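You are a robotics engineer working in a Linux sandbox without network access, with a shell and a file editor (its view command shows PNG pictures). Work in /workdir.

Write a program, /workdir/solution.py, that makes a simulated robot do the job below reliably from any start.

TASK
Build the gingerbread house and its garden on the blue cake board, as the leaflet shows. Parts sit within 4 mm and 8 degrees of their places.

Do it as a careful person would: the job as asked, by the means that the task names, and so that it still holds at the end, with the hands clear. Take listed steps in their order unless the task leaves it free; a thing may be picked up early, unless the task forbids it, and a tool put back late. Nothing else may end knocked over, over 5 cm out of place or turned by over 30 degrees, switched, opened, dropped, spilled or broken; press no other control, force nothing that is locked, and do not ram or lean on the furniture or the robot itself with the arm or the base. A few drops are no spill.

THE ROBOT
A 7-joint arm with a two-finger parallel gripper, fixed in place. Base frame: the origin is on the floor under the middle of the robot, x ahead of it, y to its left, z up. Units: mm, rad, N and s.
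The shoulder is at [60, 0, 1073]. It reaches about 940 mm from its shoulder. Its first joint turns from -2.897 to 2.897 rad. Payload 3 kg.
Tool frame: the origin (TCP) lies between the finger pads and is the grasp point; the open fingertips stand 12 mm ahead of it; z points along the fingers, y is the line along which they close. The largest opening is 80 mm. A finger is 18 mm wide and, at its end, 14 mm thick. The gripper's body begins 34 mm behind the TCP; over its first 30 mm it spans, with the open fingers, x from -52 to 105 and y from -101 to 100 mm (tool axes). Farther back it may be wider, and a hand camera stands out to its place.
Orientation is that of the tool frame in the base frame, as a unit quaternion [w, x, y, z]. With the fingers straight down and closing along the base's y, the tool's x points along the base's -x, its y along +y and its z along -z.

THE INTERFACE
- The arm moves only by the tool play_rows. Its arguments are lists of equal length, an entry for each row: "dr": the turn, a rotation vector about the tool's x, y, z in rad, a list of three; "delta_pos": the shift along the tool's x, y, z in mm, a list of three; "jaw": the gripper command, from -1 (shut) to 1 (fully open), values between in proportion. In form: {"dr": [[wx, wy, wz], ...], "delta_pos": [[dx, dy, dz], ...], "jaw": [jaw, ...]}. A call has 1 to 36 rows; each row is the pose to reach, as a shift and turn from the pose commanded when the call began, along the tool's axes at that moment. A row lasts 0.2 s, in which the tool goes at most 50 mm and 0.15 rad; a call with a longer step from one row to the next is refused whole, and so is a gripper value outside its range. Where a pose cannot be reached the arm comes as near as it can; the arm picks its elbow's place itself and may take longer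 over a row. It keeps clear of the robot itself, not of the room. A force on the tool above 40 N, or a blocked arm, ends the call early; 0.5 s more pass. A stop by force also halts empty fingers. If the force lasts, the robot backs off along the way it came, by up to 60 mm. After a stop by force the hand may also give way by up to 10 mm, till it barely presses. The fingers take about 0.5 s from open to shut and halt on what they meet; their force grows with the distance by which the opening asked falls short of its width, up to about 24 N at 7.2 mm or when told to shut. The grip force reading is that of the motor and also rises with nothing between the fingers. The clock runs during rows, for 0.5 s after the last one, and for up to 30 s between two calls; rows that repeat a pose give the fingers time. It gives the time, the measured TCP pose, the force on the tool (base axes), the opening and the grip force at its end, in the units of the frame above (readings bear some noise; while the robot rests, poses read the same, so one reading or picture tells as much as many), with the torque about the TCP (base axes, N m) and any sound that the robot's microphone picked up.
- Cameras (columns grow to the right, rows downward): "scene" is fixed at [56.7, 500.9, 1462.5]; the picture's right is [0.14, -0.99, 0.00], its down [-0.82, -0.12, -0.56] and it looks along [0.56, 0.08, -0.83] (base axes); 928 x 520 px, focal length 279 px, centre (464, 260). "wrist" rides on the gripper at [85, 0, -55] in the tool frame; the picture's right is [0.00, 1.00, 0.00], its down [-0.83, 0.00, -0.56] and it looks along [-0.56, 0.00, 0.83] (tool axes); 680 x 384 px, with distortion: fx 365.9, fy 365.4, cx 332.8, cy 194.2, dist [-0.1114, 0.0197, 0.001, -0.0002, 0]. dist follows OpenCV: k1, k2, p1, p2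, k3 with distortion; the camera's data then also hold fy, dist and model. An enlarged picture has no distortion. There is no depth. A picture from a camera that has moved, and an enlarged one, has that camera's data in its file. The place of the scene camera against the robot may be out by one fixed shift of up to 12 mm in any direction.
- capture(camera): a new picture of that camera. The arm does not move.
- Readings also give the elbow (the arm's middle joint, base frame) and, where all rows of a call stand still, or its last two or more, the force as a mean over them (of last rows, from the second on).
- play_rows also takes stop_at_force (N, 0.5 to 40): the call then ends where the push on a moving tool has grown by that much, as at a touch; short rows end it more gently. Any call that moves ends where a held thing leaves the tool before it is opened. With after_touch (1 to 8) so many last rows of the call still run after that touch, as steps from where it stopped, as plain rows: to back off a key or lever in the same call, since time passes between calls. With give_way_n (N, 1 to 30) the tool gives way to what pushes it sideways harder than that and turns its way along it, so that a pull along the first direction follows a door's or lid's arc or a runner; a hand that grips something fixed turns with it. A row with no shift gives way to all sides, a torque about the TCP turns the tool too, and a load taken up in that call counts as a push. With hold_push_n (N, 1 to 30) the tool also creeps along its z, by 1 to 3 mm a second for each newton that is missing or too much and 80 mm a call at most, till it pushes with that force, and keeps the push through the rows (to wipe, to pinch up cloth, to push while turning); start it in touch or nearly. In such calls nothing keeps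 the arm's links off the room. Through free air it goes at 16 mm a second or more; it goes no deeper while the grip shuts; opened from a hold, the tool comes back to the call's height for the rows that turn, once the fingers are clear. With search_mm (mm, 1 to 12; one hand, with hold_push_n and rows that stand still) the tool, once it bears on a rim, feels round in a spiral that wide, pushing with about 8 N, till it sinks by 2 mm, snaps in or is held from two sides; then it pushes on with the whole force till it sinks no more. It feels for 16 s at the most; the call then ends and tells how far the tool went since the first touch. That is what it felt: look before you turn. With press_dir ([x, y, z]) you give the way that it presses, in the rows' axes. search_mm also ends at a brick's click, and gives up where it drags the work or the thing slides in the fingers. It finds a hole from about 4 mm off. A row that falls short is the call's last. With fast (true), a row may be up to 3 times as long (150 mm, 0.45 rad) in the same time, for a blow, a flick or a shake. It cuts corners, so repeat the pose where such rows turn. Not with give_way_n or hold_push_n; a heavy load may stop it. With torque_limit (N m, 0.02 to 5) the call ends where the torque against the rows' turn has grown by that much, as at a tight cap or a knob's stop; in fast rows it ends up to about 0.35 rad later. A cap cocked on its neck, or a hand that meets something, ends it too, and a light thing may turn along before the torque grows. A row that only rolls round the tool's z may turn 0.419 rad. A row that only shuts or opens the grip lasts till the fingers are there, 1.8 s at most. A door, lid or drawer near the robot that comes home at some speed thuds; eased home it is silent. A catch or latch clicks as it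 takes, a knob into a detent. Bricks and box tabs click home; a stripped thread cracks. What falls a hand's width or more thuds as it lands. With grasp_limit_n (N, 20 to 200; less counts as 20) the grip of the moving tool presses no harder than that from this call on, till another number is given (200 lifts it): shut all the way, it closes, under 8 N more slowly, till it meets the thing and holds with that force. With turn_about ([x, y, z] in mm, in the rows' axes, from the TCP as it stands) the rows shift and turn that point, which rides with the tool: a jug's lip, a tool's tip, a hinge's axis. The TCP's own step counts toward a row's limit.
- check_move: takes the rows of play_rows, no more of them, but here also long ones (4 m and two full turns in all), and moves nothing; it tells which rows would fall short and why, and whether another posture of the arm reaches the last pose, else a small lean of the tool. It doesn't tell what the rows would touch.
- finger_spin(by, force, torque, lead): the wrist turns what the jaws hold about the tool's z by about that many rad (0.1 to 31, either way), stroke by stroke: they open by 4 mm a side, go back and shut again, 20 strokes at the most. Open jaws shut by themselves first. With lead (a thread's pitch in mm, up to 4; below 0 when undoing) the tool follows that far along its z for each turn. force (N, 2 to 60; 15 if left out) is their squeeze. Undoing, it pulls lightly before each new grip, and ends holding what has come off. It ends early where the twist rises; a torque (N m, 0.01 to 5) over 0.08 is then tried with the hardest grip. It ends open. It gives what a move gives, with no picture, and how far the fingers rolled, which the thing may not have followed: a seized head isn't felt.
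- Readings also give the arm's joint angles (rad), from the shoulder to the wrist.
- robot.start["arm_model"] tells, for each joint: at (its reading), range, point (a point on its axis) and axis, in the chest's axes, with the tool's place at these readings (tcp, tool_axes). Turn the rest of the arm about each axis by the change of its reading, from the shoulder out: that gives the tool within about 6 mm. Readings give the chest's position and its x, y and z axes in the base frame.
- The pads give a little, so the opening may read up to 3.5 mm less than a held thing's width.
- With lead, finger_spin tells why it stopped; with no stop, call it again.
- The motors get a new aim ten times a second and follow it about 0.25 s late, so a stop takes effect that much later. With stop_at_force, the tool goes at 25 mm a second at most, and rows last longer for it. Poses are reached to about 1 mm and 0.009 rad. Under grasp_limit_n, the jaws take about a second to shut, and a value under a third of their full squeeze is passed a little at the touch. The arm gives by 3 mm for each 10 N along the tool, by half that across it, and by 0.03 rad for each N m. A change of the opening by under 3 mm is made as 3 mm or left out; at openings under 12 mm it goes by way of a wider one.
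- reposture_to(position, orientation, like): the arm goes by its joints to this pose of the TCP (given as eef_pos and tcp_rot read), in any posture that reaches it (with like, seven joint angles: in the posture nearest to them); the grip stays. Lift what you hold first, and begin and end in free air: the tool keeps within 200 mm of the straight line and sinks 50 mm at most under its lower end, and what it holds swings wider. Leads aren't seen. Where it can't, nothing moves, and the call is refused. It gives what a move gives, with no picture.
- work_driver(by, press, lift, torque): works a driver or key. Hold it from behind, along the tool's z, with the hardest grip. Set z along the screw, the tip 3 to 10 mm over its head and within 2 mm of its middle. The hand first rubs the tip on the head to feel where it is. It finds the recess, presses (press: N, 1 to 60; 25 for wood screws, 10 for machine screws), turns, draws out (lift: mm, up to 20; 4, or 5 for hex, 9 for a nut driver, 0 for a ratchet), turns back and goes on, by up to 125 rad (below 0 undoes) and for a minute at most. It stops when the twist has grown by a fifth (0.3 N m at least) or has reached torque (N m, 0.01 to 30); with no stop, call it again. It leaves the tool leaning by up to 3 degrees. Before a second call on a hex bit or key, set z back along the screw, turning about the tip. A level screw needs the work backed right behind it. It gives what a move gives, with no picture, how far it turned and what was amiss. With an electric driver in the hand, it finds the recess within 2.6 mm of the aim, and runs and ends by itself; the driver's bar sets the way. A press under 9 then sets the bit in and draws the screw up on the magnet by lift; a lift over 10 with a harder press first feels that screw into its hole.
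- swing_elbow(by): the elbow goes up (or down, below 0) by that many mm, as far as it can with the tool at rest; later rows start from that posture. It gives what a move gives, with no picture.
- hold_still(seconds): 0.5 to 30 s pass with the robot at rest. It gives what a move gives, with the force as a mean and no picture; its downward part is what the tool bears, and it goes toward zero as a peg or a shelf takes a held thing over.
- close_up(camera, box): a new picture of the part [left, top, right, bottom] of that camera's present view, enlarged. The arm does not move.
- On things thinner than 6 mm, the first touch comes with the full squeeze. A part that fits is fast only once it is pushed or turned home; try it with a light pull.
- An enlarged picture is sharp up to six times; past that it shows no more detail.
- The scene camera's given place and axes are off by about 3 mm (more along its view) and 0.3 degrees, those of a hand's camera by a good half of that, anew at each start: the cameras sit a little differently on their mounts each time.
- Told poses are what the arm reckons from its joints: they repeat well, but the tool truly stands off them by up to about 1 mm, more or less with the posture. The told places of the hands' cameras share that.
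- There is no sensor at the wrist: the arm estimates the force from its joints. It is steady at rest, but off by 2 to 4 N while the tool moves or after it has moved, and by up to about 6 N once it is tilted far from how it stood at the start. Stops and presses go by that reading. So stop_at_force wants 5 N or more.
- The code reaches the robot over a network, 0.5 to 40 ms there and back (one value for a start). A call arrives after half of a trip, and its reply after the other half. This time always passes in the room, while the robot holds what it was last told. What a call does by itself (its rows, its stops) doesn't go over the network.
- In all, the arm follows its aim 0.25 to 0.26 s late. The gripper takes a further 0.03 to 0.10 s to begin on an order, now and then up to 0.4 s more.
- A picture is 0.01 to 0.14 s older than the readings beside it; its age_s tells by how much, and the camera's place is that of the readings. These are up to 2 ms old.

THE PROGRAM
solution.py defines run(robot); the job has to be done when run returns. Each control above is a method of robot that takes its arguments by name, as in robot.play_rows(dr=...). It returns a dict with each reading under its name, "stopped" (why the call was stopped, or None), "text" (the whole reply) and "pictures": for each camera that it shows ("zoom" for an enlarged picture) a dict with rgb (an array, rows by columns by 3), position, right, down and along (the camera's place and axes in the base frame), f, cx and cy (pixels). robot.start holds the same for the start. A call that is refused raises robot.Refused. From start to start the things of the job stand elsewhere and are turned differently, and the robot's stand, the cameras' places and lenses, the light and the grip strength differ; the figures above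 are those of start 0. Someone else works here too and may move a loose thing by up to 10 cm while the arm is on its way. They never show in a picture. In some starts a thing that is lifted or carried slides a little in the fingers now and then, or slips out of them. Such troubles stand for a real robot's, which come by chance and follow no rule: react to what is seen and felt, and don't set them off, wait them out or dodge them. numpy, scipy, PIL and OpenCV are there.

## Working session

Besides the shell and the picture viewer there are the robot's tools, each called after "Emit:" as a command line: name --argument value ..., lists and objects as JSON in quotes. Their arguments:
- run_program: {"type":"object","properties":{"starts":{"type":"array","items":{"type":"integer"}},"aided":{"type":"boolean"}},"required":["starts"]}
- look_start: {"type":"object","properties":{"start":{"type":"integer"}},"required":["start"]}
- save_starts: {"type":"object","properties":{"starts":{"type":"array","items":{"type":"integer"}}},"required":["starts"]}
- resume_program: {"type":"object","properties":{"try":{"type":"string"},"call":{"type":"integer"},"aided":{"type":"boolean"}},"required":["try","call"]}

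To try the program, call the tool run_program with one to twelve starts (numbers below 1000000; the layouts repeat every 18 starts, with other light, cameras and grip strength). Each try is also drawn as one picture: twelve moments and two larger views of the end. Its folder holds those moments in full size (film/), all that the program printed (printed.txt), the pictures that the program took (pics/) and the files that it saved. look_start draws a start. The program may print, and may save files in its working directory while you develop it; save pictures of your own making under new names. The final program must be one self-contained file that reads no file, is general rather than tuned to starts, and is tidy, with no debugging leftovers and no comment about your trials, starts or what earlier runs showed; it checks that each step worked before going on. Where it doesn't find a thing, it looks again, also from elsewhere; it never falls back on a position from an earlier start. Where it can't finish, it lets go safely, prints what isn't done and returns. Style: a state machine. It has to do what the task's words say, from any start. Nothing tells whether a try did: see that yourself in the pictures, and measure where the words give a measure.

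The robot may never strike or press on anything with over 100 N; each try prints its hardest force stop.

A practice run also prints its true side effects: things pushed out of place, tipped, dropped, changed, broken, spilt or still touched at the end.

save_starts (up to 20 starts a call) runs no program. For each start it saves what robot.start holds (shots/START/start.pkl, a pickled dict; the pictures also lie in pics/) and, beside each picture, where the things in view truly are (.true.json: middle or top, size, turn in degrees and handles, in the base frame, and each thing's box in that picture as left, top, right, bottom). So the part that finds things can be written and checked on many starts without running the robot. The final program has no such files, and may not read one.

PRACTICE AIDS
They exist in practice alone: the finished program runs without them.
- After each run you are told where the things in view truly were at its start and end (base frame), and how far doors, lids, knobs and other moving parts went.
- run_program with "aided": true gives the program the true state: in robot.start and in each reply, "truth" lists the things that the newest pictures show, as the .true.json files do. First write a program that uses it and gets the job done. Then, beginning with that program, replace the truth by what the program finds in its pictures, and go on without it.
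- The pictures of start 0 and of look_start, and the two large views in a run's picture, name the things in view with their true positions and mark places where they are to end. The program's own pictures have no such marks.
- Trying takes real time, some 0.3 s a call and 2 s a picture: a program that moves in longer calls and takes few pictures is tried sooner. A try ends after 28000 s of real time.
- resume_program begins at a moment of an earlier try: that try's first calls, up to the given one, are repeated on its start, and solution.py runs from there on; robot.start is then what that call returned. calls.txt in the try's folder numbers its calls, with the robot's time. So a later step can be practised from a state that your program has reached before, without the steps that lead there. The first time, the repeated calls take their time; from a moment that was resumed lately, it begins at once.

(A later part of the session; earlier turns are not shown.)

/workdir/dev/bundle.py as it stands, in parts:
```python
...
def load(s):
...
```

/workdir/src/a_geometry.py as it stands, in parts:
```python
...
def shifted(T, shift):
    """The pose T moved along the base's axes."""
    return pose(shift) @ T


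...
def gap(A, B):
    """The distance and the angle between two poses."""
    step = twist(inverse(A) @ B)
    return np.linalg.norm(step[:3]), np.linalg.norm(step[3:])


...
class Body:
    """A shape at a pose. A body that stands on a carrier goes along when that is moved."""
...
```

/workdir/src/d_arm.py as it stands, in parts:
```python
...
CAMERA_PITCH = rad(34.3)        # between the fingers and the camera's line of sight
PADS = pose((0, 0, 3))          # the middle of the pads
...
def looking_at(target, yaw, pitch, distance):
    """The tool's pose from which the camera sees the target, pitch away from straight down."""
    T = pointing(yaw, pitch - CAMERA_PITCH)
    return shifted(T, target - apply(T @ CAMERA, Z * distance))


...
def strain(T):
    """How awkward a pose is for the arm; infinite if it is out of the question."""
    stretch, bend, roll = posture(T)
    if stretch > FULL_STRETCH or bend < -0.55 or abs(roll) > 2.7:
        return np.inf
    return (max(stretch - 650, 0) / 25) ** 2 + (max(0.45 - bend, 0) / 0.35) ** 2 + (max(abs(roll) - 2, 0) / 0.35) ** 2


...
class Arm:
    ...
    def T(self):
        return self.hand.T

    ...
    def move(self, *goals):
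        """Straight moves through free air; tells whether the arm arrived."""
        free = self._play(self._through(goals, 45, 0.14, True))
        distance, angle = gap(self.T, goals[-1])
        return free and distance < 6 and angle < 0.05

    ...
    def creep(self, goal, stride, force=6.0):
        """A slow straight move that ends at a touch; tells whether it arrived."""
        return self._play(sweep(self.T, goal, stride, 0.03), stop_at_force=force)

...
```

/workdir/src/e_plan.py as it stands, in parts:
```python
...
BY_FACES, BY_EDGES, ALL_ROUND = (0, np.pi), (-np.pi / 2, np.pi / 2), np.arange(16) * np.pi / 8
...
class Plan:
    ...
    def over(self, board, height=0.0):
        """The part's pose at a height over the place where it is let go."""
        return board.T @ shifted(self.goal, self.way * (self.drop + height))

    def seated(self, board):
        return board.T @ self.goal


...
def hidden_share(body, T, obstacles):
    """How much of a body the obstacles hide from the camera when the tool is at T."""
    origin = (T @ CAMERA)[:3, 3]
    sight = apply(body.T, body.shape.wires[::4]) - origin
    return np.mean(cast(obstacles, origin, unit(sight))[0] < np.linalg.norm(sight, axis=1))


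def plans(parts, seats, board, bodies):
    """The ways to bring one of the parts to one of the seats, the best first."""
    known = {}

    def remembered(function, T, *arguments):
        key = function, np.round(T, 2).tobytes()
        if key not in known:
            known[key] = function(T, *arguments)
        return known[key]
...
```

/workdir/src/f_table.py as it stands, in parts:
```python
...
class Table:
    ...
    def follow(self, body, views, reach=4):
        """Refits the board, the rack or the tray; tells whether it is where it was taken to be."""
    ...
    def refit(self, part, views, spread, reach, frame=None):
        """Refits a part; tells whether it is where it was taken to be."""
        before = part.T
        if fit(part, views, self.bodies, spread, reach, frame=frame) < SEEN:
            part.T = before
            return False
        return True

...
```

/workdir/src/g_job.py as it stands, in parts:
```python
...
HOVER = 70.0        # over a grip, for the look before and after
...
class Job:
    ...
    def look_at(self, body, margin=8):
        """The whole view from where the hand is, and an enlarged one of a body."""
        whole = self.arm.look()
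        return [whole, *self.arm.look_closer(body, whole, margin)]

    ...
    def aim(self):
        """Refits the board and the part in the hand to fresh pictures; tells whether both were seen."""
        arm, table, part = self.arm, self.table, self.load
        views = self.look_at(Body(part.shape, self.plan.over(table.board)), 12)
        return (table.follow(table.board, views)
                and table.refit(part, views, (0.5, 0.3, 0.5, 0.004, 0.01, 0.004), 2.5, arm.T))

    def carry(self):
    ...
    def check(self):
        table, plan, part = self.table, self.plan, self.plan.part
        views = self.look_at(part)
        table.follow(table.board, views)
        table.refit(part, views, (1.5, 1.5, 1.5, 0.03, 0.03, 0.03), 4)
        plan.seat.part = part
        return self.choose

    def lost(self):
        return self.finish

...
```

```bash
cd /workdir; cat src/g_job.py; cat dev/wrap.py dev/mk.py dev/rep.py dev/tr.sh
```

```text
# ------------------------------------------------------------------------------ the job

HOVER = 70.0        # over a grip, for the look before and after
MOST_TRIES = 4      # for each seat
NUDGES = [(0, 0), (0, 0), *[(r * np.cos(a), r * np.sin(a)) for r in (0.8, 1.6) for a in np.arange(6) * 2.1 + r]]


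class Job:
    """The state machine: each state is a method that returns the next one."""

    def __init__(self, robot):
        self.arm, self.table, self.steps = Arm(robot), Table(), leaflet_steps()
        self.plan = None
        self.views = []

    def run(self):
        state = self.find_board
        while state:
            state = state()

    # -- helpers

    @property
    def load(self):
        return next(iter(self.table.riders(self.arm.hand)), None)

    def travel(self, goal):
        """Goes to a pose round everything that is known; tells whether the arm arrived."""
        path = route(self.arm.hand, self.load, goal, self.table.bodies)
        return bool(path) and self.arm.reaches(*path) and self.arm.move(*path)

    def view_of(self, target, swing=0.0, pitch=0.35, distance=440):
        """A picture of a point in a list, which is empty if the arm cannot get there."""
        arrived = self.travel(looking_at(target, bearing(target) + swing, pitch, distance))
        return [self.arm.look()] if arrived else []

    def look_at(self, body, margin=8):
        """The whole view from where the hand is, and an enlarged one of a body."""
        whole = self.arm.look()
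        return [whole, *self.arm.look_closer(body, whole, margin)]

    def holding(self):
        return self.arm.width > self.arm.opening + 0.4 * self.plan.part.kind.squeeze

    # -- states that find things

    def find_board(self):
        arm, table = self.arm, self.table
        table.locate(table.board, [arm.look('scene')], SHOULDER, 1200)
        arm.move(shifted(arm.T, Z * max(1100 - arm.T[2, 3], 0)))
        guesses = [table.board.centre] * table.board.found
        guesses += [around_shoulder(angle, 580) for angle in bearing(arm.T[:3, 3]) + np.arange(0, -3, -0.6)]
        for guess in guesses:
            self.views = self.view_of(guess)
            if self.views and table.locate(table.board, self.views, guess, 600):
                arm.gains = white_balance(table.board, self.views)
                self.views[0].adjust(arm.correction, arm.gains)
                return self.find_leaflet
        return self.finish

    def find_leaflet(self):
        table, middle = self.table, self.table.board.centre
        behind = around_shoulder(bearing(middle), radius(middle) + 220) + Z * 130
        for swing in (0, 0.4, -0.4):
            if table.locate(table.leaflet, self.views + self.view_of(behind, swing, 1.0, 480), middle, 450):
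                break
        return self.calibrate_camera

    def calibrate_camera(self):
        arm, table = self.arm, self.table
        close = [view for swing, pitch in ((1.1, 0.6), (0, 0.1), (-1.1, 0.6))
                 for view in self.view_of(table.board.centre, swing, pitch, 260)]
        if fit(table.board, self.views + close, table.bodies, FLAT, 10) < 0.6 * SEEN:
            return self.find_board
        arm.correction = calibrate(table.board, self.views + close, table.bodies)
        return self.survey

    def survey(self):
        table, middle = self.table, self.table.board.centre
        for swing, farther in ((0.6, 0), (0.9, 0), (0.4, 150), (0.3, -150)):
            missing = [body for body in (table.rack, *table.riders(None), table.tray) if not body.found]
            if not missing:
                break
            for side in (-1, 1):
                self.views += self.view_of(around_shoulder(bearing(middle) + side * swing, radius(middle) + farther))
            for body in missing:
                table.locate(body, self.views, middle, 600)
        return self.choose

    # -- states that move a part

    def choose(self):
        arm, table = self.arm, self.table
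        seats = next(filter(None, ([seat for seat in step if not seat.part] for step in self.steps)), None)
        if not seats:
            return self.finish
        parts = [part for part in table.parts if part.found and part.carrier is not table.board]
        seats = [seat for seat in seats if seat.tries < MOST_TRIES]
        for plan in itertools.islice(plans(parts, seats, table.board, table.bodies), 60):
            place = [plan.over(table.board, height) @ plan.grip.pose for height in (HOVER, 0)]
            if arm.reaches(plan.pick(HOVER), plan.pick(), plan.pick(HOVER), *place):
                self.plan = plan
                return self.approach
        return self.finish

    def approach(self):
        arm, table, plan, part = self.arm, self.table, self.plan, self.plan.part
        plan.seat.tries += 1
        arm.jaws(plan.pick_opening)
        if not self.travel(plan.pick(HOVER)):
            return self.choose
        expected, views = part.T, self.look_at(part)
        if part.carrier:
            seen = table.follow(part.carrier, views, 6) and table.refit(part, views, (1, 1, 0.1, 0.01, 0.002, 0.02), 3)
        else:
            seen = table.refit_loose(part, views)
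        if not seen:
            return self.seek
        if np.linalg.norm(part.T[:3, 3] - expected[:3, 3]) > 8:
            return self.choose
        self.views = views
        return self.grasp

    def seek(self):
        table, part = self.table, self.plan.part
        body = part.carrier or part
        middle, views = body.centre, []
        for swing in (0, 0.9, -0.9):
            views += self.view_of(middle, swing, 0.3, 380)
            if views and table.locate(body, views, middle, 350):
                break
        return self.choose

    def grasp(self):
        arm, table, plan, part = self.arm, self.table, self.plan, self.plan.part
        arm.move(plan.pick(plan.depth + 8))
        views = self.views + self.look_at(part)
        if not (table.refit(part, views, (0.7, 0.7, 0.2, 0.005, 0.002, 0.01), 2.5) if part.carrier
                else table.refit_loose(part, views)):
            return self.seek
        arm.settle(plan.pick(plan.depth + 8))
        if arm.creep(plan.pick(), 3):
            arm.settle(plan.pick())
            arm.jaws(plan.grip.width - part.kind.squeeze)
            if self.holding() and arm.width < plan.grip.width + 3:
                # The pads centre and square the part; its other errors stay.
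                error = twist(inverse(plan.pick()) @ arm.T) * [1, 0, 1, 0, 1, 0]
                part.put(arm.T @ inverse(plan.grip.pose @ pose(error[:3], error[3:])), arm.hand)
                return self.lift
            arm.jaws(plan.pick_opening)
        arm.move(shifted(arm.T, Z * HOVER))
        return self.choose

    def lift(self):
        arm = self.arm
        arm.creep(shifted(arm.T, Z * 16), 3, 10)
        arm.move(shifted(arm.T, Z * 25))
        return self.carry if self.holding() else self.lost

    def target(self, height, nudge=(0, 0)):
        """The tool's pose that holds the part at a height over its seat."""
        return self.plan.over(self.table.board, height) @ pose((*nudge, 0)) @ inverse(self.load.local)

    def height(self):
        """How high the part in the hand is over its seat."""
        return (inverse(self.plan.over(self.table.board)) @ self.load.T)[2, 3]

    def aim(self):
        """Refits the board and the part in the hand to fresh pictures; tells whether both were seen."""
        arm, table, part = self.arm, self.table, self.load
        views = self.look_at(Body(part.shape, self.plan.over(table.board)), 12)
        return (table.follow(table.board, views)
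                and table.refit(part, views, (0.5, 0.3, 0.5, 0.004, 0.01, 0.004), 2.5, arm.T))

    def carry(self):
        high = self.plan.part.kind.gates[0] + 25
        arrived = self.travel(self.target(high))
        if not self.holding():
            return self.lost
        if not arrived:
            return self.finish
        self.aim()
        return self.insert

    def insert(self):
        arm, gates = self.arm, self.plan.part.kind.gates
        for gate in gates:
            for nudge in NUDGES:
                arm.creep(self.target(gate + 3), 4, 8)
                self.aim()
                arm.settle(self.target(gate + 3, nudge))
                below = gate - 4 if gate > gates[-1] else -self.plan.press
                arm.creep(self.target(below, nudge), 1.5)
                if not self.holding():
                    return self.lost
                if self.height() < max(below, 0) + 1.8:
                    break
            else:
                return self.finish
        return self.release

    def release(self):
        arm, table, plan = self.arm, self.table, self.plan
        arm.jaws(plan.place_opening)
        plan.part.put(plan.seated(table.board), table.board)
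        way = table.board.T[:3, :3] @ plan.way
        arm.creep(shifted(arm.T, way * (plan.depth + 5)), 4, 8)
        arm.move(shifted(arm.T, way * (HOVER - plan.depth - 5)))
        return self.check

    def check(self):
        table, plan, part = self.table, self.plan, self.plan.part
        views = self.look_at(part)
        table.follow(table.board, views)
        table.refit(part, views, (1.5, 1.5, 1.5, 0.03, 0.03, 0.03), 4)
        plan.seat.part = part
        return self.choose

    def lost(self):
        return self.finish

    def finish(self):
        open_seats = [seat.name for step in self.steps for seat in step if not seat.part]
        print('Not done: ' + ', '.join(open_seats) if open_seats else 'The house and its garden are built.')


def run(robot):
    Job(robot).run()

# ======================= development wrapper =======================
import pickle as _pk, time as _time, traceback as _tb, base64 as _b64
_LOG, _CUR = [], {'call': 0, 'state': '', 'truth': None, 'job': None, 'time': 0}
def _r(T): t = twist(T); return '[%.1f %.1f %.1f|%.1f %.1f %.1f]' % (*t[:3], *np.degrees(t[3:]))
def _name(b):
    t = _CUR['job'].table
    return getattr(b, 'name', None) or {id(t.board): 'board', id(t.rack): 'rack', id(t.tray): 'tray', id(t.leaflet): 'leaflet'}.get(id(b), '?')
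def _say(*a):
    _LOG.append(('say', ' '.join(str(x) for x in a)))
class _Proxy:
    def __init__(self, robot): self.r, self.start, self.Refused = robot, robot.start, robot.Refused
    def __getattr__(self, name):
        def call(**k):
            _CUR['call'] += 1; t = _time.time()
            try: rep = getattr(self.r, name)(**k)
            except self.r.Refused as e:
                _say('   REFUSED', name, str(e)[:200]); raise
            if rep.get('truth'): _CUR['truth'] = rep['truth']
            _CUR['time'] = rep.get('time_s', _CUR['time'])
            _LOG.append(('call', _CUR['call'], name, k, {a: b for a, b in rep.items() if a != 'pictures'}, _time.time() - t))
            if name == 'check_move':
                if 'would fall short' in rep: _say('   short', str(rep['would fall short'])[:160])
            elif name != 'close_up':
                _say('   #%d %s n%d d%s f%s w%.1f g%.0f %s' % (_CUR['call'], name[:4], len(k.get('jaw', [])), np.round(k.get('delta_pos', [[0]])[-1], 1).tolist(), rep['force'], rep['width'], rep['grasp_force'], (rep['stopped'] or '')[:90] + str(rep.get('sound', '') or '')))
            return rep
        return call
def _snap(job):
    B = job.table.bodies; idx = {id(b): i for i, b in enumerate(B)}; idx[id(job.arm.hand)] = -1
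    return [(b.local.copy(), idx[id(b.carrier)] if b.carrier else None, b.T.copy()) for b in B]
_look, _fit, _locate = Arm.look, fit, Table.locate
def _look2(self, camera='wrist', box=None):
    v = _look(self, camera, box); v.id = _CUR['call']
    _LOG.append(('view', v.id, v.T.copy(), v.focal, v.middle, self.T.copy(), self.width, self.gains, _CUR['state'], _snap(_CUR['job']), _CUR['truth']))
    return v
Arm.look = _look2
def _truth_err(b):
    c = b.centre; best = min(_CUR['truth'] or [], key=lambda t: np.linalg.norm(c - t['centre']), default=None)
    if best is None or np.linalg.norm(c - best['centre']) > 12: return ''
    return ' err%s %.0f t%s' % (np.round(c - best['centre'], 1).tolist(), np.degrees(wrapped(2 * (heading(b.T[:3, 0]) - rad(best['yaw']))) / 2), best['tilt'])
def fit(body, views, others, spread, reach, riders=(), frame=None):
    before = body.T; s = _fit(body, views, others, spread, reach, riders, frame)
    if not _CUR.get('quiet'):
        F = before if frame is None else frame
        _say('  fit %s %s %.2f %s%s' % (_name(body), [v.id for v in views], s, _r(inverse(F) @ body.T @ inverse(before) @ F), _truth_err(body)))
        _LOG.append(('fit', _name(body), _CUR['job'].table.bodies.index(body), [v.id for v in views], s, before, np.array(spread), reach, frame, _snap(_CUR['job'])))
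    _CUR['best'] = max(_CUR.get('best', 0), s)
    return s
def _locate2(self, body, *a, **k):
    _CUR['quiet'], _CUR['best'] = True, 0; ok = _locate(self, body, *a, **k); _CUR['quiet'] = False
    _say('  locate', _name(body), [v.id for v in a[0]], ok, '%.2f' % _CUR['best'], _r(body.T), _truth_err(body)); return ok
Table.locate = _locate2
def _state(job):
    P = job.table.parts; S = [s for st in job.steps for s in st]; plan = job.plan
    d = dict(snap=_snap(job), seats=[(P.index(s.part) if s.part else None, s.tries) for s in S], corr=job.arm.correction, gains=job.arm.gains, opening=job.arm.opening, plan=None)
    if plan: d['plan'] = {**vars(plan), 'part': P.index(plan.part), 'seat': S.index(plan.seat), 'grip': vars(plan.grip)}
    return _pk.loads(_pk.dumps(d))
def _restore(job, d):
    B, P, S = job.table.bodies, job.table.parts, [s for st in job.steps for s in st]
    for b, (local, c, _) in zip(B, d['snap']): b.carrier, b.local = (None if c is None else job.arm.hand if c < 0 else B[c]), local
    for s, (p, n) in zip(S, d['seats']): s.part, s.tries = (None if p is None else P[p]), n
    job.arm.correction, job.arm.gains, job.arm.opening = d['corr'], d['gains'], d['opening']
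    if d['plan']: p = d['plan']; job.plan = Plan(**{**p, 'part': P[p['part']], 'seat': S[p['seat']], 'grip': Grip(**p['grip'])})
def run(robot):
    job = _CUR['job'] = Job(_Proxy(robot)); state = job.find_board; t0 = _time.time(); _CUR['truth'] = robot.start.get('truth')
    if _RESUME:
        name, _CUR['call'], d = _pk.loads(_b64.b64decode(_RESUME)); _restore(job, d); state = getattr(job, name)
    try:
        while state:
            n = _CUR['state'] = state.__name__; p = job.plan
            extra = ''
            if n == 'approach': extra = '%s grip %s open %.0f/%.0f drop %.1f try %d' % (p.part.name, _r(p.grip.pose @ inverse(pointing(0))), p.pick_opening, p.place_opening, p.drop, p.seat.tries)
            if n in ('release', 'check'): extra = p.part.name + ' off ' + _r(inverse(p.seated(job.table.board)) @ p.part.T)
            _say('%s @%d t%.0f real%.0f %s' % (n.upper(), _CUR['call'], _CUR['time'], _time.time() - t0, extra))
            _LOG.append(('state', n, _CUR['call'], _state(job)))
            if n == 'choose' and sum(bool(s.part) for st in job.steps for s in st) >= _STOP: break
            state = state()
    except Exception:
        print(_tb.format_exc()[-900:]); _say(_tb.format_exc())
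    finally:
        _LOG.append(('state', 'end', _CUR['call'], _state(job)))
        _pk.dump(_LOG, open('log.pkl', 'wb')); open('trace.txt', 'w').write('\n'.join(e[1] for e in _LOG if e[0] == 'say') + '\n')
        print('real %.0f s, sim %.0f s, calls %d' % (_time.time() - t0, _CUR['time'], _CUR['call']))
"""mk.py final | dev [stop=N] [resume=RUN:CALL]"""
import sys,glob,pickle,base64
src='\n'.join(open(f).read() for f in sorted(glob.glob('/workdir/src/*.py')))
opt=dict(a.split('=') for a in sys.argv[2:])
if sys.argv[1]=='dev':
    res=''
    if 'resume' in opt:
        run,call=opt['resume'].split(':'); L=pickle.load(open(glob.glob(f'/workdir/runs/{run}*/log.pkl')[0],'rb'))
        ev=[e for e in L if e[0]=='state' and e[2]==int(call)]; e=ev[int(opt.get('k',0))]
        res=base64.b64encode(pickle.dumps((opt.get('state',e[1]),e[2],e[3]))).decode(); print('resume at',e[1])
    src+=open('/workdir/dev/wrap.py').read()+f'\n_STOP={opt.get("stop",99)}\n_RESUME={res!r}\n'
    if 'extra' in opt: src+=open(opt['extra']).read()
open('/workdir/solution.py','w').write(src); compile(src,'s','exec'); print(len(src.splitlines()),'lines')
from lib import *
import json,os
from PIL import Image
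class Run:
    def __init__(s,run):
        s.dir=glob.glob(f'/workdir/runs/{run}*')[0] if not os.path.isdir(run) else run
        s.L=pickle.load(open(s.dir+'/log.pkl','rb')); s.V={e[1]:e for e in s.L if e[0]=='view'}; s.C={e[1]:e for e in s.L if e[0]=='call'}
        s.F=[e for e in s.L if e[0]=='fit']; s.S=[e for e in s.L if e[0]=='state']
        s.files=dict(zip(sorted(s.V),sorted(glob.glob(s.dir+'/pics/*_zoom.png'),key=lambda f:int(os.path.basename(f).split('_')[0]))[-len(s.V):]))
    def view(s,i):
        e=s.V[i]; f=s.files[i]; p=json.load(open(f[:-3]+'json')); p['rgb']=np.array(Image.open(f).convert('RGB'))
        v=View(p,Body(hand_shape(round(e[6])),e[5]),gains=e[7]); v.T=e[2]; v.id=i; return v
    def table(s,snap,hand=None):
        t=Table(); B=t.bodies
        for b,(local,c,T) in zip(B,snap):
            if c is None or c<0: b.carrier,b.local=None,T
            else: b.carrier,b.local=B[c],local
        return t
    def after(s,i):
        f=[e for e in s.F if max(e[3])==i or i in e[3][-2:]]
        return s.table(f[-1][9] if f else s.V[i][9])
if __name__=='__main__':
    # rep.py RUN cols scale ids... (prefix r = raw)
    r=Run(sys.argv[1]); ims=[]
    for a in sys.argv[4:]:
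        i=int(a.lstrip('r')); v=r.view(i); t=r.after(i)
        im=np.clip(v.rgb[:,:,::-1]*1.2,0,255).astype(np.uint8) if a[0]=='r' else overlay(v,[b for b in t.bodies[1:] if b.found],[TABLE])
        cv2.putText(im,str(i),(5,18),0,0.55,(0,255,255),1); ims.append(im)
    mont(ims,'/workdir/m.png',int(sys.argv[2]),float(sys.argv[3]))
#!/bin/bash
# tr.sh RUN FROM TO : trace without settle rows
awk -v a=$2 -v b=$3 '{ if (match($0,/[@#][0-9]+/)) c=substr($0,RSTART+1,RLENGTH-1)+0; if (c>=a && c<=b) print }' /workdir/runs/$1*/trace.txt | grep -v -E "play n[12] .* g[0-9]+ $" | sed -e 's/: the force on the tool changed.*//' -e 's/, /,/g' -e 's/-0\.0/0/g' -e 's/\b0\.0/0/g'| cut -c1-140
```

```bash
cd /workdir; sed -n 1,75p runs/013*/trace.txt | cut -c1-150; python3 - <<'E'
import pickle,glob
L=pickle.load(open(glob.glob('/workdir/runs/013*/log.pkl')[0],'rb'))
v=[e for e in L if e[0]=='view'][20]
print(v[10][:3])
E
```

```text
FIND_BOARD @0 t0 real0 
  locate board [1] True 0.59 [480.3 350.2 750.0|0.0 0.0 -43.8]  err[3.3, 3.2, -1.6] 0 t0
   #2 play n5 d[-0.0, -0.2, -96.5] f[-0.8, 0.0, -0.5] w79.9 g0 
   #4 play n19 d[-337.6, -207.2, 8.8] f[-1.7, 0.2, 1.4] w79.9 g0 
  locate board [5] True 0.71 [479.1 346.6 750.0|0.0 -0.0 -44.2]  err[2.1, -0.4, -1.6] -0 t0
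FIND_LEAFLET @5 t7 real7 
   #7 play n13 d[12.2, -1.9, -28.5] f[0.2, -0.4, -1.4] w79.9 g0 
  locate leaflet [5, 8] True 0.71 [591.1 495.6 740.0|-0.0 -0.0 -43.2] 
CALIBRATE_CAMERA @8 t12 real13 
   #10 play n22 d[29.6, -55.3, 215.4] f[-1.5, -1.6, 1.6] w79.9 g0 
   #13 play n23 d[-72.8, -19.4, -10.1] f[-0.9, 1.0, 1.6] w79.9 g0 
   #16 play n23 d[39.3, 54.8, 32.4] f[-1.0, -0.2, -0.7] w79.9 g0 
  fit board [5, 11, 14, 17] 0.47 [0.1 -0.2 0.0|0.0 -0.0 -0.0] err[2.0, -0.6, -1.6] -0 t0
SURVEY @17 t30 real24 
   #19 play n18 d[-216.3, -265.6, -174.9] f[-1.2, -0.7, 0.6] w79.9 g0 
   #22 play n23 d[282.3, 429.7, 72.3] f[-1.4, -0.4, -0.3] w79.9 g0 
  locate rack [5, 20, 23] True 0.69 [224.7 390.5 750.0|-0.0 -0.0 -44.5] 
  locate roof [5, 20, 23] True 0.70 [703.7 196.3 744.9|-0.0 0.0 -50.0]  err[-2.3, -1.7, 0.9] 0 t0
  locate roof [5, 20, 23] True 0.67 [773.5 112.4 745.6|-0.0 0.0 -50.0]  err[-3.5, -1.6, 1.6] -0 t0
  locate chimney [5, 20, 23] True 0.61 [605.3 41.7 745.8|0.0 0.0 -102.9] 
  locate orange gumdrop [5, 20, 23] True 0.94 [635.3 130.6 744.9|-0.0 -0.0 129.1] 
  locate purple gumdrop [5, 20, 23] True 0.95 [703.1 59.9 746.1|0.0 -0.0 -136.9] 
  locate yellow gumdrop [5, 20, 23] True 0.87 [544.9 118.9 744.7|0.0 -0.0 93.6] 
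  locate tray [5, 20, 23] True 0.53 [676.1 104.2 740.0|0.0 -0.0 -49.9] 
CHOOSE @23 t41 real51 
APPROACH @24 t41 real59 gable grip [0.0 0.0 87.0|0.0 0.0 180.0] open 21/21 drop 0.0 try 0
   #25 play n3 d[0.0, 0.0, 0.0] f[-1.5, -0.7, -0.4] w21.2 g0 
   #27 play n20 d[-217.9, -91.2, 133.8] f[-1.4, 0.4, 0.6] w21.2 g0 
  fit rack [28] 0.70 [-0.5 1.2 -1.4|-0.1 -0.0 0.0]
  fit gable [28] 0.93 [0.1 -0.0 -0.0|-0.0 0.0 -0.0] err[0.3, -1.4, -1.7] -0 t0
GRASP @28 t68 real64 
   #29 play n3 d[0.5, -1.6, 30.3] f[0.0, -0.6, 0.5] w21.2 g0 
  fit gable [28, 30] 0.95 [0.3 0.1 -0.1|0.0 0.0 0.0] err[0.6, -1.6, -1.7] -0 t0
   #31 play n2 d[-0.1, -0.1, 0.5] f[-0.7, -0.6, -0.6] w21.2 g0 
   #32 play n2 d[0.1, -0.1, 0.5] f[-1.0, -1.1, -0.1] w21.2 g0 
   #33 play n2 d[0.0, -0.0, -0.9] f[-1.5, -1.1, -0.5] w21.2 g0 
   #34 play n14 d[0.0, -0.2, 40.4] f[-3.1, -1.4, 0.6] w21.2 g0 
   #35 play n2 d[0.1, 0.4, -0.3] f[-1.8, -1.4, 0.1] w21.2 g0 
   #36 play n3 d[0.0, 0.0, 0.0] f[-1.4, -1.6, -0.3] w5.9 g14 
LIFT @36 t78 real71 
   #37 play n6 d[0.0, 0.0, -16.0] f[-0.7, -0.6, -1.4] w5.8 g14 
   #38 play n2 d[0.1, 0.0, -25.0] f[-2.3, -0.6, -1.5] w5.8 g15 
CARRY @38 t81 real75 
   #40 play n15 d[278.1, 69.1, 3.3] f[-1.1, 0.1, 0.2] w5.8 g14 
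  fit board [41] 0.77 [0.3 -0.0 0.2|-0.0 0.0 0.0] err[-0.1, -0.7, -1.4] -0 t0
  fit gable [41] 0.67 [0.1 -0.4 0.1|-0.2 0.1 0.1] err[1.3, -1.3, -2.6] -0 t0
INSERT @41 t85 real80 
   #42 play n6 d[0.7, 1.3, 22.2] f[-1.1, 0.1, -0.4] w5.8 g14 
  fit board [43] 0.76 [0.1 -0.0 0.6|-0.0 0.0 -0.0] err[-0.1, -0.8, -0.9] -0 t0
  fit gable [43] 0.65 [-0.1 -0.0 0.1|-0.1 -0.1 0.1] err[0.7, -1.4, -2.2] -0 t0
   #44 play n2 d[0.4, 0.2, -0.9] f[-0.7, -0.5, -0.6] w5.8 g14 
   #45 play n2 d[-0.6, -0.3, -0.5] f[-0.8, -1.0, -1.5] w5.8 g14 
   #46 play n2 d[0.2, -0.0, 0.5] f[-1.7, -1.2, -1.3] w5.8 g14 
   #47 play n12 d[0.0, 0.1, 16.6] f[-0.3, 0.7, -0.8] w5.8 g13 stopped in row 5: the force on the tool changed by as much as was asked; the commanded p
   #48 play n1 d[0.3, 0.1, -2.4] f[-2.7, 0.4, -0.7] w5.8 g14 
  fit board [49] 0.78 [-0.2 0.4 0.7|0.0 0.0 0.0] err[0.0, -0.4, -0.8] -0 t0
  fit gable [49] 0.66 [-0.2 -0.3 0.1|-0.1 -0.1 -0.0] err[1.6, -1.2, -2.5] -0 t0
   #50 play n2 d[-0.9, -0.4, -0.3] f[-1.6, 0.1, -0.4] w5.8 g14 
   #51 play n2 d[0.3, 0.3, -0.5] f[-0.6, -0.7, -0.5] w5.8 g14 
   #52 play n2 d[0.8, -0.5, 0.3] f[-0.9, -1.4, -1.6] w5.8 g14 
   #53 play n12 d[-0.6, 0.3, 16.7] f[-1.4, -0.3, 0.2] w5.8 g14 stopped in row 6: the force on the tool changed by as much as was asked; the commanded 
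   #54 play n2 d[-1.1, 0.7, -4.2] f[-1.1, 0.4, 0.2] w5.8 g14 
  fit board [55] 0.77 [0.3 -0.2 0.6|-0.0 0.0 -0.0] err[0.1, -0.7, -0.9] -0 t0
  fit gable [55] 0.67 [0.1 0.1 0.1|-0.0 0.0 0.0] err[1.7, -0.7, -3.0] -0 t0
   #56 play n2 d[0.9, -1.0, 0.3] f[-1.9, -0.1, 0.5] w5.8 g14 
   #57 play n2 d[0.8, 0.3, 0.2] f[-1.7, 0.2, -0.5] w5.8 g14 
   #58 play n2 d[-0.2, -0.3, 0.3] f[-1.6, -1.2, -0.9] w5.8 g14 
   #59 play n11 d[-0.2, -0.0, 16.4] f[0.0, -0.2, 0.1] w5.8 g14 stopped in row 11: the force on the tool changed by as much as was asked; the commanded
RELEASE @59 t103 real103 gable off [0.8 0.5 0.9|-0.4 -0.0 0.1]
   #60 play n3 d[0.0, 0.0, 0.0] f[-0.5, 0.4, -0.8] w20.9 g0 
   #61 play n10 d[0.2, 0.1, -37.1] f[-0.6, -0.2, -0.4] w20.9 g0 
   #62 play n3 d[0.2, 0.1, -32.9] f[-0.9, -2.4, -0.5] w20.9 g0 
CHECK @62 t108 real106 gable off [0.0 0.0 0.0|-0.0 0.0 0.0]
  fit board [63] 0.75 [-0.4 -0.2 -0.2|-0.0 0.0 0.0] err[-0.4, -0.6, -1.8] -0 t0
  fit gable [63] 0.93 [0.4 0.5 -5.7|-0.2 0.1 0.0] err[0.5, -1.3, -9.8] -0 t0
[{'name': 'cake board', 'centre': [477.0, 347.0, 754.0], 'size': [290.0, 230.0, 28.0], 'yaw': -44.0, 'tilt': 0, 'foot_top_z': [740.0, 768.0]}, {'name': 'gingerbread gable', 'centre': [476.0, 347.0, 806.0], 'size': [154.0, 7.0, 105.0], 'yaw': -44.0, 'tilt': 0, 'foot_top_z': [754.0, 859.0]}, {'name': 'gingerbread wall', 'centre': [233.0, 607.0, 779.0], 'size': [74.0, 7.0, 58.0], 'yaw': -44.0, 'tilt': 0, 'foot_top_z': [750.0, 808.0]}]
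```

```bash
cd /workdir; cp -r src src_bak2; python3 - <<'E'
import re
p='src/g_job.py'; s=open(p).read()
old=s[s.index("    def aim(self):"):s.index("    def carry(self):")]
new='''    def aim(self):
        """Refits the board and the part in the hand to fresh pictures; tells whether both were seen."""
        arm, table, part = self.arm, self.table, self.load
        views = self.look_at(Body(part.shape, self.plan.over(table.board)), 12)
        held = part.T
        table.refit(part, views, (1, 0.3, 3, 0.004, 0.06, 0.004), 6, arm.T @ PADS)
        part.T = held
        return table.follow(table.board, views)

'''
s=s.replace(old,new)
old=s[s.index("    def check(self):"):s.index("    def lost(self):")]
new='''    def check(self):
        arm, table, plan, part = self.arm, self.table, self.plan, self.plan.part
        if not any(map(self.travel, viewpoints(part, arm.T, table.bodies))):
            return self.finish
        views = self.look_at(part)
        table.follow(table.board, views)
        seen = table.refit(part, views, (2, 2, 3, 0.05, 0.05, 0.05), 8)
        part.T = plan.seated(table.board)
        table.refit(part, views, (0.5, 0.5, 0.2, 0.003, 0.003, 0.01), 2.5)
        plan.seat.part = part
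        return self.choose

'''
s=s.replace(old,new)
s=s.replace('''        arm.move(shifted(arm.T, way * (HOVER - plan.depth - 5)))
''','')
s=s.replace("arm.creep(shifted(arm.T, way * (plan.depth + 5)), 4, 8)","arm.creep(shifted(arm.T, way * (plan.depth + 12)), 4, 8)")
open(p,'w').write(s)
p='src/e_plan.py'; s=open(p).read()
s=s.replace('''def plans(parts''','''def viewpoints(part, start, bodies):
    """Poses of the tool from which the camera sees a part's face, the best first."""
    others = [body for body in bodies if body is not part]

    def cost(T):
        edge_on = max(0.7 - abs(T[:3, 0] @ part.T[:3, 1]), 0) * (part.kind.symmetry == 2)
        return strain(T) + 5 * hidden_share(part, T, others) + 8 * edge_on + 0.4 * gap(start, T)[1]

    poses = [looking_at(part.centre, yaw, CAMERA_PITCH, distance) for yaw in ALL_ROUND for distance in (230, 300)]
    return sorted((T for T in poses if strain(T) < np.inf), key=cost)[:8]


def plans(parts''')
open(p,'w').write(s)
E
python3 dev/mk.py dev
```

```text
1578 lines
```

Emit:
run_program --starts '[3,1,2]' --aided true

```text
start 3: the program ran to its end; ended at 194 s after 132 calls; force stops 0; side effects: none; picture: runs/015_start3/film.png
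truly, at the start (base frame, mm): cake board middle [477.0, 347.0, 754.0], turned -44.0 degrees; gingerbread gable middle [325.0, 592.0, 802.0], turned -44.0 degrees; gingerbread wall middle [233.0, 607.0, 779.0], turned -44.0 degrees; gingerbread roof middle [706.0, 198.0, 757.0], turned -50.0 degrees; dark tree biscuit middle [142.0, 548.0, 785.0], turned -44.0 degrees; pale tree biscuit middle [179.0, 586.0, 789.0], turned -44.0 degrees; fence wafer middle [105.0, 510.0, 767.0], turned -44.0 degrees; candy stick middle [263.0, 431.0, 778.0], turned -44.0 degrees; gingerbread gable middle [333.0, 658.0, 802.0], turned -44.0 degrees; gingerbread wall middle [314.0, 529.0, 779.0], turned -44.0 degrees; gingerbread roof middle [777.0, 114.0, 757.0], turned -50.0 degrees; dark tree biscuit middle [207.0, 485.0, 785.0], turned -44.0 degrees; pale tree biscuit middle [244.0, 523.0, 789.0], turned -44.0 degrees; fence wafer middle [170.0, 447.0, 767.0], turned -44.0 degrees; candy stick middle [300.0, 469.0, 778.0], turned -44.0 degrees; chocolate door middle [226.0, 393.0, 773.0], turned -44.0 degrees
truly, at the end (base frame, mm): cake board middle [477.0, 347.0, 754.0], turned -44.0 degrees; gingerbread gable middle [476.0, 346.0, 806.0], turned -44.0 degrees; gingerbread wall middle [233.0, 607.0, 779.0], turned -44.0 degrees; gingerbread roof middle [706.0, 198.0, 757.0], turned -50.0 degrees; dark tree biscuit middle [142.0, 548.0, 785.0], turned -44.0 degrees; pale tree biscuit middle [179.0, 586.0, 789.0], turned -44.0 degrees; fence wafer middle [105.0, 510.0, 767.0], turned -44.0 degrees; candy stick middle [263.0, 431.0, 778.0], turned -44.0 degrees; gingerbread gable middle [534.0, 406.0, 806.0], turned -44.0 degrees; gingerbread wall middle [542.0, 341.0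, 783.0], turned -134.0 degrees; gingerbread roof middle [777.0, 114.0, 757.0], turned -50.0 degrees; dark tree biscuit middle [207.0, 485.0, 785.0], turned -44.0 degrees; pale tree biscuit middle [244.0, 523.0, 789.0], turned -44.0 degrees; fence wafer middle [170.0, 447.0, 767.0], turned -44.0 degrees; candy stick middle [300.0, 469.0, 778.0], turned -44.0 degrees; chocolate door middle [226.0, 393.0, 773.0], turned -44.0 degrees
Not done: wall, door, roof, roof, chimney, dark tree, dark tree, pale tree, pale tree, orange gumdrop, purple gumdrop, yellow gumdrop, fence, fence, candy stick, candy stick
real 223 s, sim 193 s, calls 132

start 1: the program ran to its end; ended at 257 s after 177 calls; force stops 0; side effects: house door is still touched; picture: runs/015_start1/film.png
truly, at the start (base frame, mm): cake board middle [573.0, 422.0, 754.0], turned -43.0 degrees; gingerbread gable middle [399.0, 647.0, 802.0], turned -44.0 degrees; gingerbread wall middle [308.0, 661.0, 779.0], turned -44.0 degrees; gingerbread roof middle [779.0, 256.0, 757.0], turned -52.0 degrees; dark tree biscuit middle [217.0, 601.0, 785.0], turned -44.0 degrees; pale tree biscuit middle [254.0, 640.0, 789.0], turned -44.0 degrees; fence wafer middle [180.0, 563.0, 767.0], turned -44.0 degrees; candy stick middle [339.0, 485.0, 778.0], turned -44.0 degrees; gingerbread gable middle [407.0, 713.0, 802.0], turned -44.0 degrees; gingerbread wall middle [389.0, 584.0, 779.0], turned -44.0 degrees; gingerbread roof middle [847.0, 170.0, 757.0], turned -52.0 degrees; dark tree biscuit middle [282.0, 539.0, 785.0], turned -44.0 degrees; pale tree biscuit middle [319.0, 577.0, 789.0], turned -44.0 degrees; fence wafer middle [246.0, 501.0, 767.0], turned -44.0 degrees; candy stick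 middle [375.0, 524.0, 778.0], turned -44.0 degrees; chocolate door middle [302.0, 447.0, 773.0], turned -44.0 degrees
truly, at the end (base frame, mm): cake board middle [573.0, 422.0, 754.0], turned -43.0 degrees; gingerbread gable middle [572.0, 422.0, 806.0], turned -43.0 degrees; gingerbread wall middle [564.0, 488.0, 783.0], turned 47.0 degrees; gingerbread roof middle [779.0, 256.0, 757.0], turned -52.0 degrees; dark tree biscuit middle [217.0, 601.0, 785.0], turned -44.0 degrees; pale tree biscuit middle [254.0, 640.0, 789.0], turned -44.0 degrees; fence wafer middle [181.0, 563.0, 767.0], turned -44.0 degrees; candy stick middle [339.0, 485.0, 778.0], turned -44.0 degrees; gingerbread gable middle [629.0, 483.0, 806.0], turned -43.0 degrees; gingerbread wall middle [638.0, 417.0, 783.0], turned -133.0 degrees; gingerbread roof middle [847.0, 170.0, 757.0], turned -52.0 degrees; dark tree biscuit middle [282.0, 539.0, 785.0], turned -44.0 degrees; pale tree biscuit middle [319.0, 578.0, 789.0], turned -44.0 degrees; fence wafer middle [246.0, 501.0, 767.0], turned -44.0 degrees; candy stick middle [375.0, 524.0, 778.0], turned -44.0 degrees; chocolate door middle [302.0, 447.0, 814.0], turned -44.0 degrees
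Not done: door, roof, roof, chimney, dark tree, dark tree, pale tree, pale tree, orange gumdrop, purple gumdrop, yellow gumdrop, fence, fence, candy stick, candy stick
real 297 s, sim 257 s, calls 177

start 2: the program ran to its end; ended at 256 s after 182 calls; force stops 0; side effects: none; picture: runs/015_start2/film.png
truly, at the start (base frame, mm): cake board middle [502.0, 350.0, 754.0], turned -53.0 degrees; gingerbread gable middle [330.0, 578.0, 802.0], turned -48.0 degrees; gingerbread wall middle [239.0, 598.0, 779.0], turned -48.0 degrees; gingerbread roof middle [718.0, 219.0, 757.0], turned -43.0 degrees; dark tree biscuit middle [145.0, 544.0, 785.0], turned -48.0 degrees; pale tree biscuit middle [184.0, 580.0, 789.0], turned -48.0 degrees; fence wafer middle [106.0, 508.0, 767.0], turned -48.0 degrees; candy stick middle [259.0, 420.0, 778.0], turned -48.0 degrees; gingerbread gable middle [342.0, 643.0, 802.0], turned -48.0 degrees; gingerbread wall middle [315.0, 515.0, 779.0], turned -48.0 degrees; gingerbread roof middle [798.0, 144.0, 757.0], turned -43.0 degrees; dark tree biscuit middle [206.0, 478.0, 785.0], turned -48.0 degrees; pale tree biscuit middle [245.0, 513.0, 789.0], turned -48.0 degrees; fence wafer middle [167.0, 442.0, 767.0], turned -48.0 degrees; candy stick middle [298.0, 456.0, 778.0], turned -48.0 degrees; chocolate door middle [219.0, 384.0, 773.0], turned -48.0 degrees
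truly, at the end (base frame, mm): cake board middle [502.0, 350.0, 754.0], turned -53.0 degrees; gingerbread gable middle [501.0, 349.0, 806.0], turned -53.0 degrees; gingerbread wall middle [504.0, 416.0, 783.0], turned -143.0 degrees; gingerbread roof middle [718.0, 219.0, 757.0], turned -43.0 degrees; dark tree biscuit middle [145.0, 544.0, 785.0], turned -48.0 degrees; pale tree biscuit middle [184.0, 580.0, 789.0], turned -48.0 degrees; candy stick middle [259.0, 420.0, 778.0], turned -48.0 degrees; gingerbread gable middle [567.0, 399.0, 806.0], turned -53.0 degrees; gingerbread wall middle [566.0, 333.0, 783.0], turned -143.0 degrees; gingerbread roof middle [798.0, 144.0, 757.0], turned -43.0 degrees; dark tree biscuit middle [206.0, 478.0, 785.0], turned -48.0 degrees; pale tree biscuit middle [245.0, 513.0, 789.0], turned -48.0 degrees; fence wafer middle [167.0, 442.0, 767.0], turned -48.0 degrees; candy stick middle [298.0, 456.0, 778.0], turned -48.0 degrees; chocolate door middle [219.0, 384.0, 773.0], turned -48.0 degrees; biscuit chimney middle [589.0, 64.0, 767.0], turned 23.0 degrees
Not done: door, roof, roof, chimney, dark tree, dark tree, pale tree, pale tree, orange gumdrop, purple gumdrop, yellow gumdrop, fence, fence, candy stick, candy stick
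real 305 s, sim 254 s, calls 182
```

```bash
cd /workdir; for s in 1 2 3; do echo == $s; grep -E "^(APPR|RELE|LOST|FINI|SEEK)|short|stopped|REFU" runs/015_start$s/trace.txt | sed -e 's/: the force on the tool changed.*//' | cut -c1-130; done; echo; grep -A3 ^CHECK runs/015_start1/trace.txt | grep -c fit; dev/tr.sh 015_start1 150 200
```

```text
== 1
APPROACH @24 t42 real83 gable grip [0.0 0.0 87.0|0.0 0.0 180.0] open 21/21 drop 0.0 try 0
RELEASE @45 t94 real114 gable off [0.3 0.2 0.4|-0.1 0.0 0.3]
APPROACH @52 t102 real122 gable grip [0.6 -0.0 86.9|18.8 -0.0 179.0] open 21/21 drop 0.0 try 0
   #74 play n12 d[3.8, -0.2, 16.5] f[0.9, -0.6, 3.1] w5.7 g16 stopped in row 12
RELEASE @74 t131 real155 gable off [0.4 0.6 1.3|0.2 -0.2 -0.0]
APPROACH @81 t139 real164 wall grip [0.0 0.0 50.0|0.0 0.0 180.0] open 21/21 drop 0.0 try 0
RELEASE @110 t176 real209 wall off [-0.1 0.0 0.2|0.1 -0.0 0.3]
   short row 4, 5, 6, 7 (row 4: joint 7 at its end (1 is at the shoulder); short by 40.0 mm and 2.391 rad; another posture of the 
   short row 4, 5, 6, 7, 8, 9 (row 4: joint 7 at its end (1 is at the shoulder); short by 40.0 mm and 2.391 rad; another posture o
APPROACH @119 t185 real219 wall grip [0.6 0.0 49.9|0.0 12.0 0.0] open 21/21 drop 0.0 try 0
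RELEASE @151 t225 real270 wall off [0.4 -0.2 0.2|0.2 -0.1 -0.0]
APPROACH @158 t234 real280 door grip [0.0 4.6 35.9|-9.4 9.4 89.6] open 44/44 drop 0.0 try 0
   short row 5, 6 (row 5: joint 7 at its end (1 is at the shoulder); short by 2.0 mm and 0.122 rad; another posture of the arm rea
FINISH @177 t257 real297 
== 2
APPROACH @24 t40 real82 gable grip [0.0 0.0 87.0|0.0 0.0 180.0] open 21/21 drop 0.0 try 0
   #46 play n11 d[-0.2, 0.1, 16.4] f[-0.4, 0.4, -0.3] w5.9 g18 stopped in row 7
   #52 play n12 d[-0.1, -1.0, 17.1] f[-1.1, -1.2, 1.7] w5.9 g12 stopped in row 12
RELEASE @52 t99 real120 gable off [0.4 0.8 0.6|0.0 0.1 -0.2]
APPROACH @59 t108 real129 gable grip [0.0 0.0 87.0|0.0 0.0 180.0] open 21/21 drop 0.0 try 0
   #83 play n11 d[0.5, 0.2, 16.4] f[-0.3, -0.7, 0.0] w5.9 g18 stopped in row 6
RELEASE @89 t145 real172 gable off [0.4 -0.5 0.8|-0.3 0.1 0.1]
APPROACH @96 t153 real180 wall grip [0.0 0.0 50.0|0.0 0.0 180.0] open 21/21 drop 0.0 try 0
   #127 play n12 d[-1.0, -0.1, 16.6] f[-0.3, -1.1, 0.2] w6.6 g20 stopped in row 12
RELEASE @127 t193 real230 wall off [-0.6 0.2 0.6|-0.0 -0.1 0.3]
APPROACH @134 t202 real239 wall grip [0.0 0.0 50.0|0.0 0.0 180.0] open 21/21 drop 0.0 try 0
   #167 play n11 d[0.3, 0.3, 16.4] f[-0.9, -0.3, 1.1] w6.6 g19 stopped in row 11
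RELEASE @167 t246 real289 wall off [0.2 -0.3 0.5|0.0 -0.2 -0.2]
   short row 7, 8, 9 (row 7: joint 7 at its end (1 is at the shoulder); short by 13.0 mm and 1.065 rad; another posture of the arm
   short row 7, 8, 9 (row 7: joint 7 at its end (1 is at the shoulder); short by 13.0 mm and 1.065 rad; another posture of the arm
   short row 7, 8, 9 (row 7: joint 7 at its end (1 is at the shoulder); short by 13.0 mm and 1.065 rad; another posture of the arm
   short row 7, 8 (row 7: joint 7 at its end (1 is at the shoulder); short by 12.0 mm and 1.012 rad; another posture of the arm re
   short row 4, 5, 6, 7, 8, 9 (row 4: the arm would meet the robot's body; short by 14.0 mm and 1.518 rad; another posture of the 
   short row 4, 5, 6, 7, 8, 9 (row 4: the arm would meet the robot's body; short by 14.0 mm and 1.501 rad; another posture of the 
   short row 4, 5, 6, 7, 8, 9 (row 4: the arm would meet the robot's body; short by 14.0 mm and 1.501 rad; another posture of the 
   short row 4, 5, 6, 7, 8 (row 4: the arm would meet the robot's body; short by 13.0 mm and 1.326 rad; another posture of the arm
   short row 4, 5, 6, 7, 8 (row 4: the arm would meet the robot's body; short by 12.0 mm and 1.309 rad; another posture of the arm
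FINISH @182 t254 real305 
== 3
APPROACH @24 t41 real82 gable grip [0.0 0.0 87.0|0.0 0.0 180.0] open 21/21 drop 0.0 try 0
   #49 play n11 d[-0.3, 0.8, 16.1] f[-1.5, -1.2, 1.1] w5.8 g14 stopped in row 11
RELEASE @49 t96 real116 gable off [-0.1 -0.4 0.9|-0.1 -0.1 0.1]
APPROACH @56 t104 real123 gable grip [0.0 0.0 87.0|0.0 0.0 180.0] open 21/21 drop 0.0 try 0
   #81 play n11 d[0.1, -0.2, 15.6] f[-1.2, -1.3, 1.3] w6.3 g14 stopped in row 11
RELEASE @81 t136 real156 gable off [-0.1 0.5 0.9|0.1 0.1 0.2]
APPROACH @88 t143 real164 wall grip [0.0 0.0 50.0|0.0 0.0 180.0] open 21/21 drop 0.0 try 0
RELEASE @121 t184 real211 wall off [-0.2 -0.7 0.3|-0.2 0.1 -0.1]
   short row 4, 5, 6, 7 (row 4: the arm would meet the robot's body; short by 40.0 mm and 2.426 rad; another posture of the arm re
   short row 4, 5, 6, 7, 8, 9 (row 4: the arm would meet the robot's body; short by 40.0 mm and 2.426 rad; another posture of the 
   short row 4, 5, 6, 7 (row 4: joint 7 at its end (1 is at the shoulder); short by 39.0 mm and 2.374 rad; another posture of the 
   short row 7, 8, 9, 10 (row 7: joint 7 at its end (1 is at the shoulder); short by 18.0 mm and 2.025 rad; another posture of the
   short row 4, 5, 6, 7, 8, 9 (row 4: the arm would meet the robot's body; short by 41.0 mm and 2.478 rad; another posture of the 
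FINISH @132 t193 real223 

8
   #151 play n12 d[-3.6,0.2,16.7] f[0.8,-1.5,3.8] w6.1 g16 
RELEASE @151 t225 real270 wall off [0.4 -0.2 0.2|0.2 -0.1 0]
   #152 play n3 d[0,0,0] f[0.8,0.7,2.0] w21.3 g0 
   #153 play n9 d[7.3,0,-34.3] f[-0.3,0.5,-0.3] w21.3 g0 
CHECK @153 t229 real273 wall off [0 0 0|0 0 0]
   #155 play n24 d[19.3,-44.5,-77.2] f[2.7,1.5,0.1] w21.3 g0 
  fit board [156,157] 0.72 [0.4 0.4 0.2|0 0 -0.1] err[-0.2,0.6,0.9] -0 t0
  fit wall [156,157] 0.73 [1.7 0.1 -0.5|0.1 -0.1 -0.1] err[0,0.8,-0.3] -0 t0
  fit wall [156,157] 0.60 [0.1 -0.3 0|0 0 -0.1] err[-0.9,-0.6,0.2] -0 t0
CHOOSE @157 t234 real278 
APPROACH @158 t234 real280 door grip [0 4.6 35.9|-9.4 9.4 89.6] open 44/44 drop 0 try 0
   #159 play n3 d[0,0,0] f[2.6,1.6,0.1] w43.3 g0 
   #161 play n24 d[-200.5,207.9,62.3] f[1.0,2.4,1.5] w43.3 g0 
  fit rack [162,163] 0.75 [0.4 -0.1 1.2|0 0 -0.1]
  fit door [162,163] 0.80 [0 -0.1 0|-0.1 0 0] err[-0.9,0,1.6] 0 t0
GRASP @163 t242 real285 
   #164 play n3 d[-6.2,0.5,34.5] f[0.9,-0.4,0.9] w43.3 g0 
  fit door [162,163,165,166] 0.80 [-0.1 -0.1 -0.3|0 0 0.2] err[-1.0,0.1,1.3] 0 t0
   #170 play n12 d[-7.2,0.4,33.8] f[2.2,-0.1,1.3] w43.3 g0 
   #174 play n3 d[0,0,0] f[0,1.0,1.1] w28.9 g19 
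LIFT @174 t254 real293 
   #175 play n6 d[3.3,-0.1,-15.6] f[-0.4,0.4,-0.3] w28.9 g19 
CARRY @176 t257 real296 
   short row 5,6 (row 5: joint 7 at its end (1 is at the shoulder); short by 2.0 mm and 0.122 rad; another posture of the arm reaches the la
FINISH @177 t257 real297 
```

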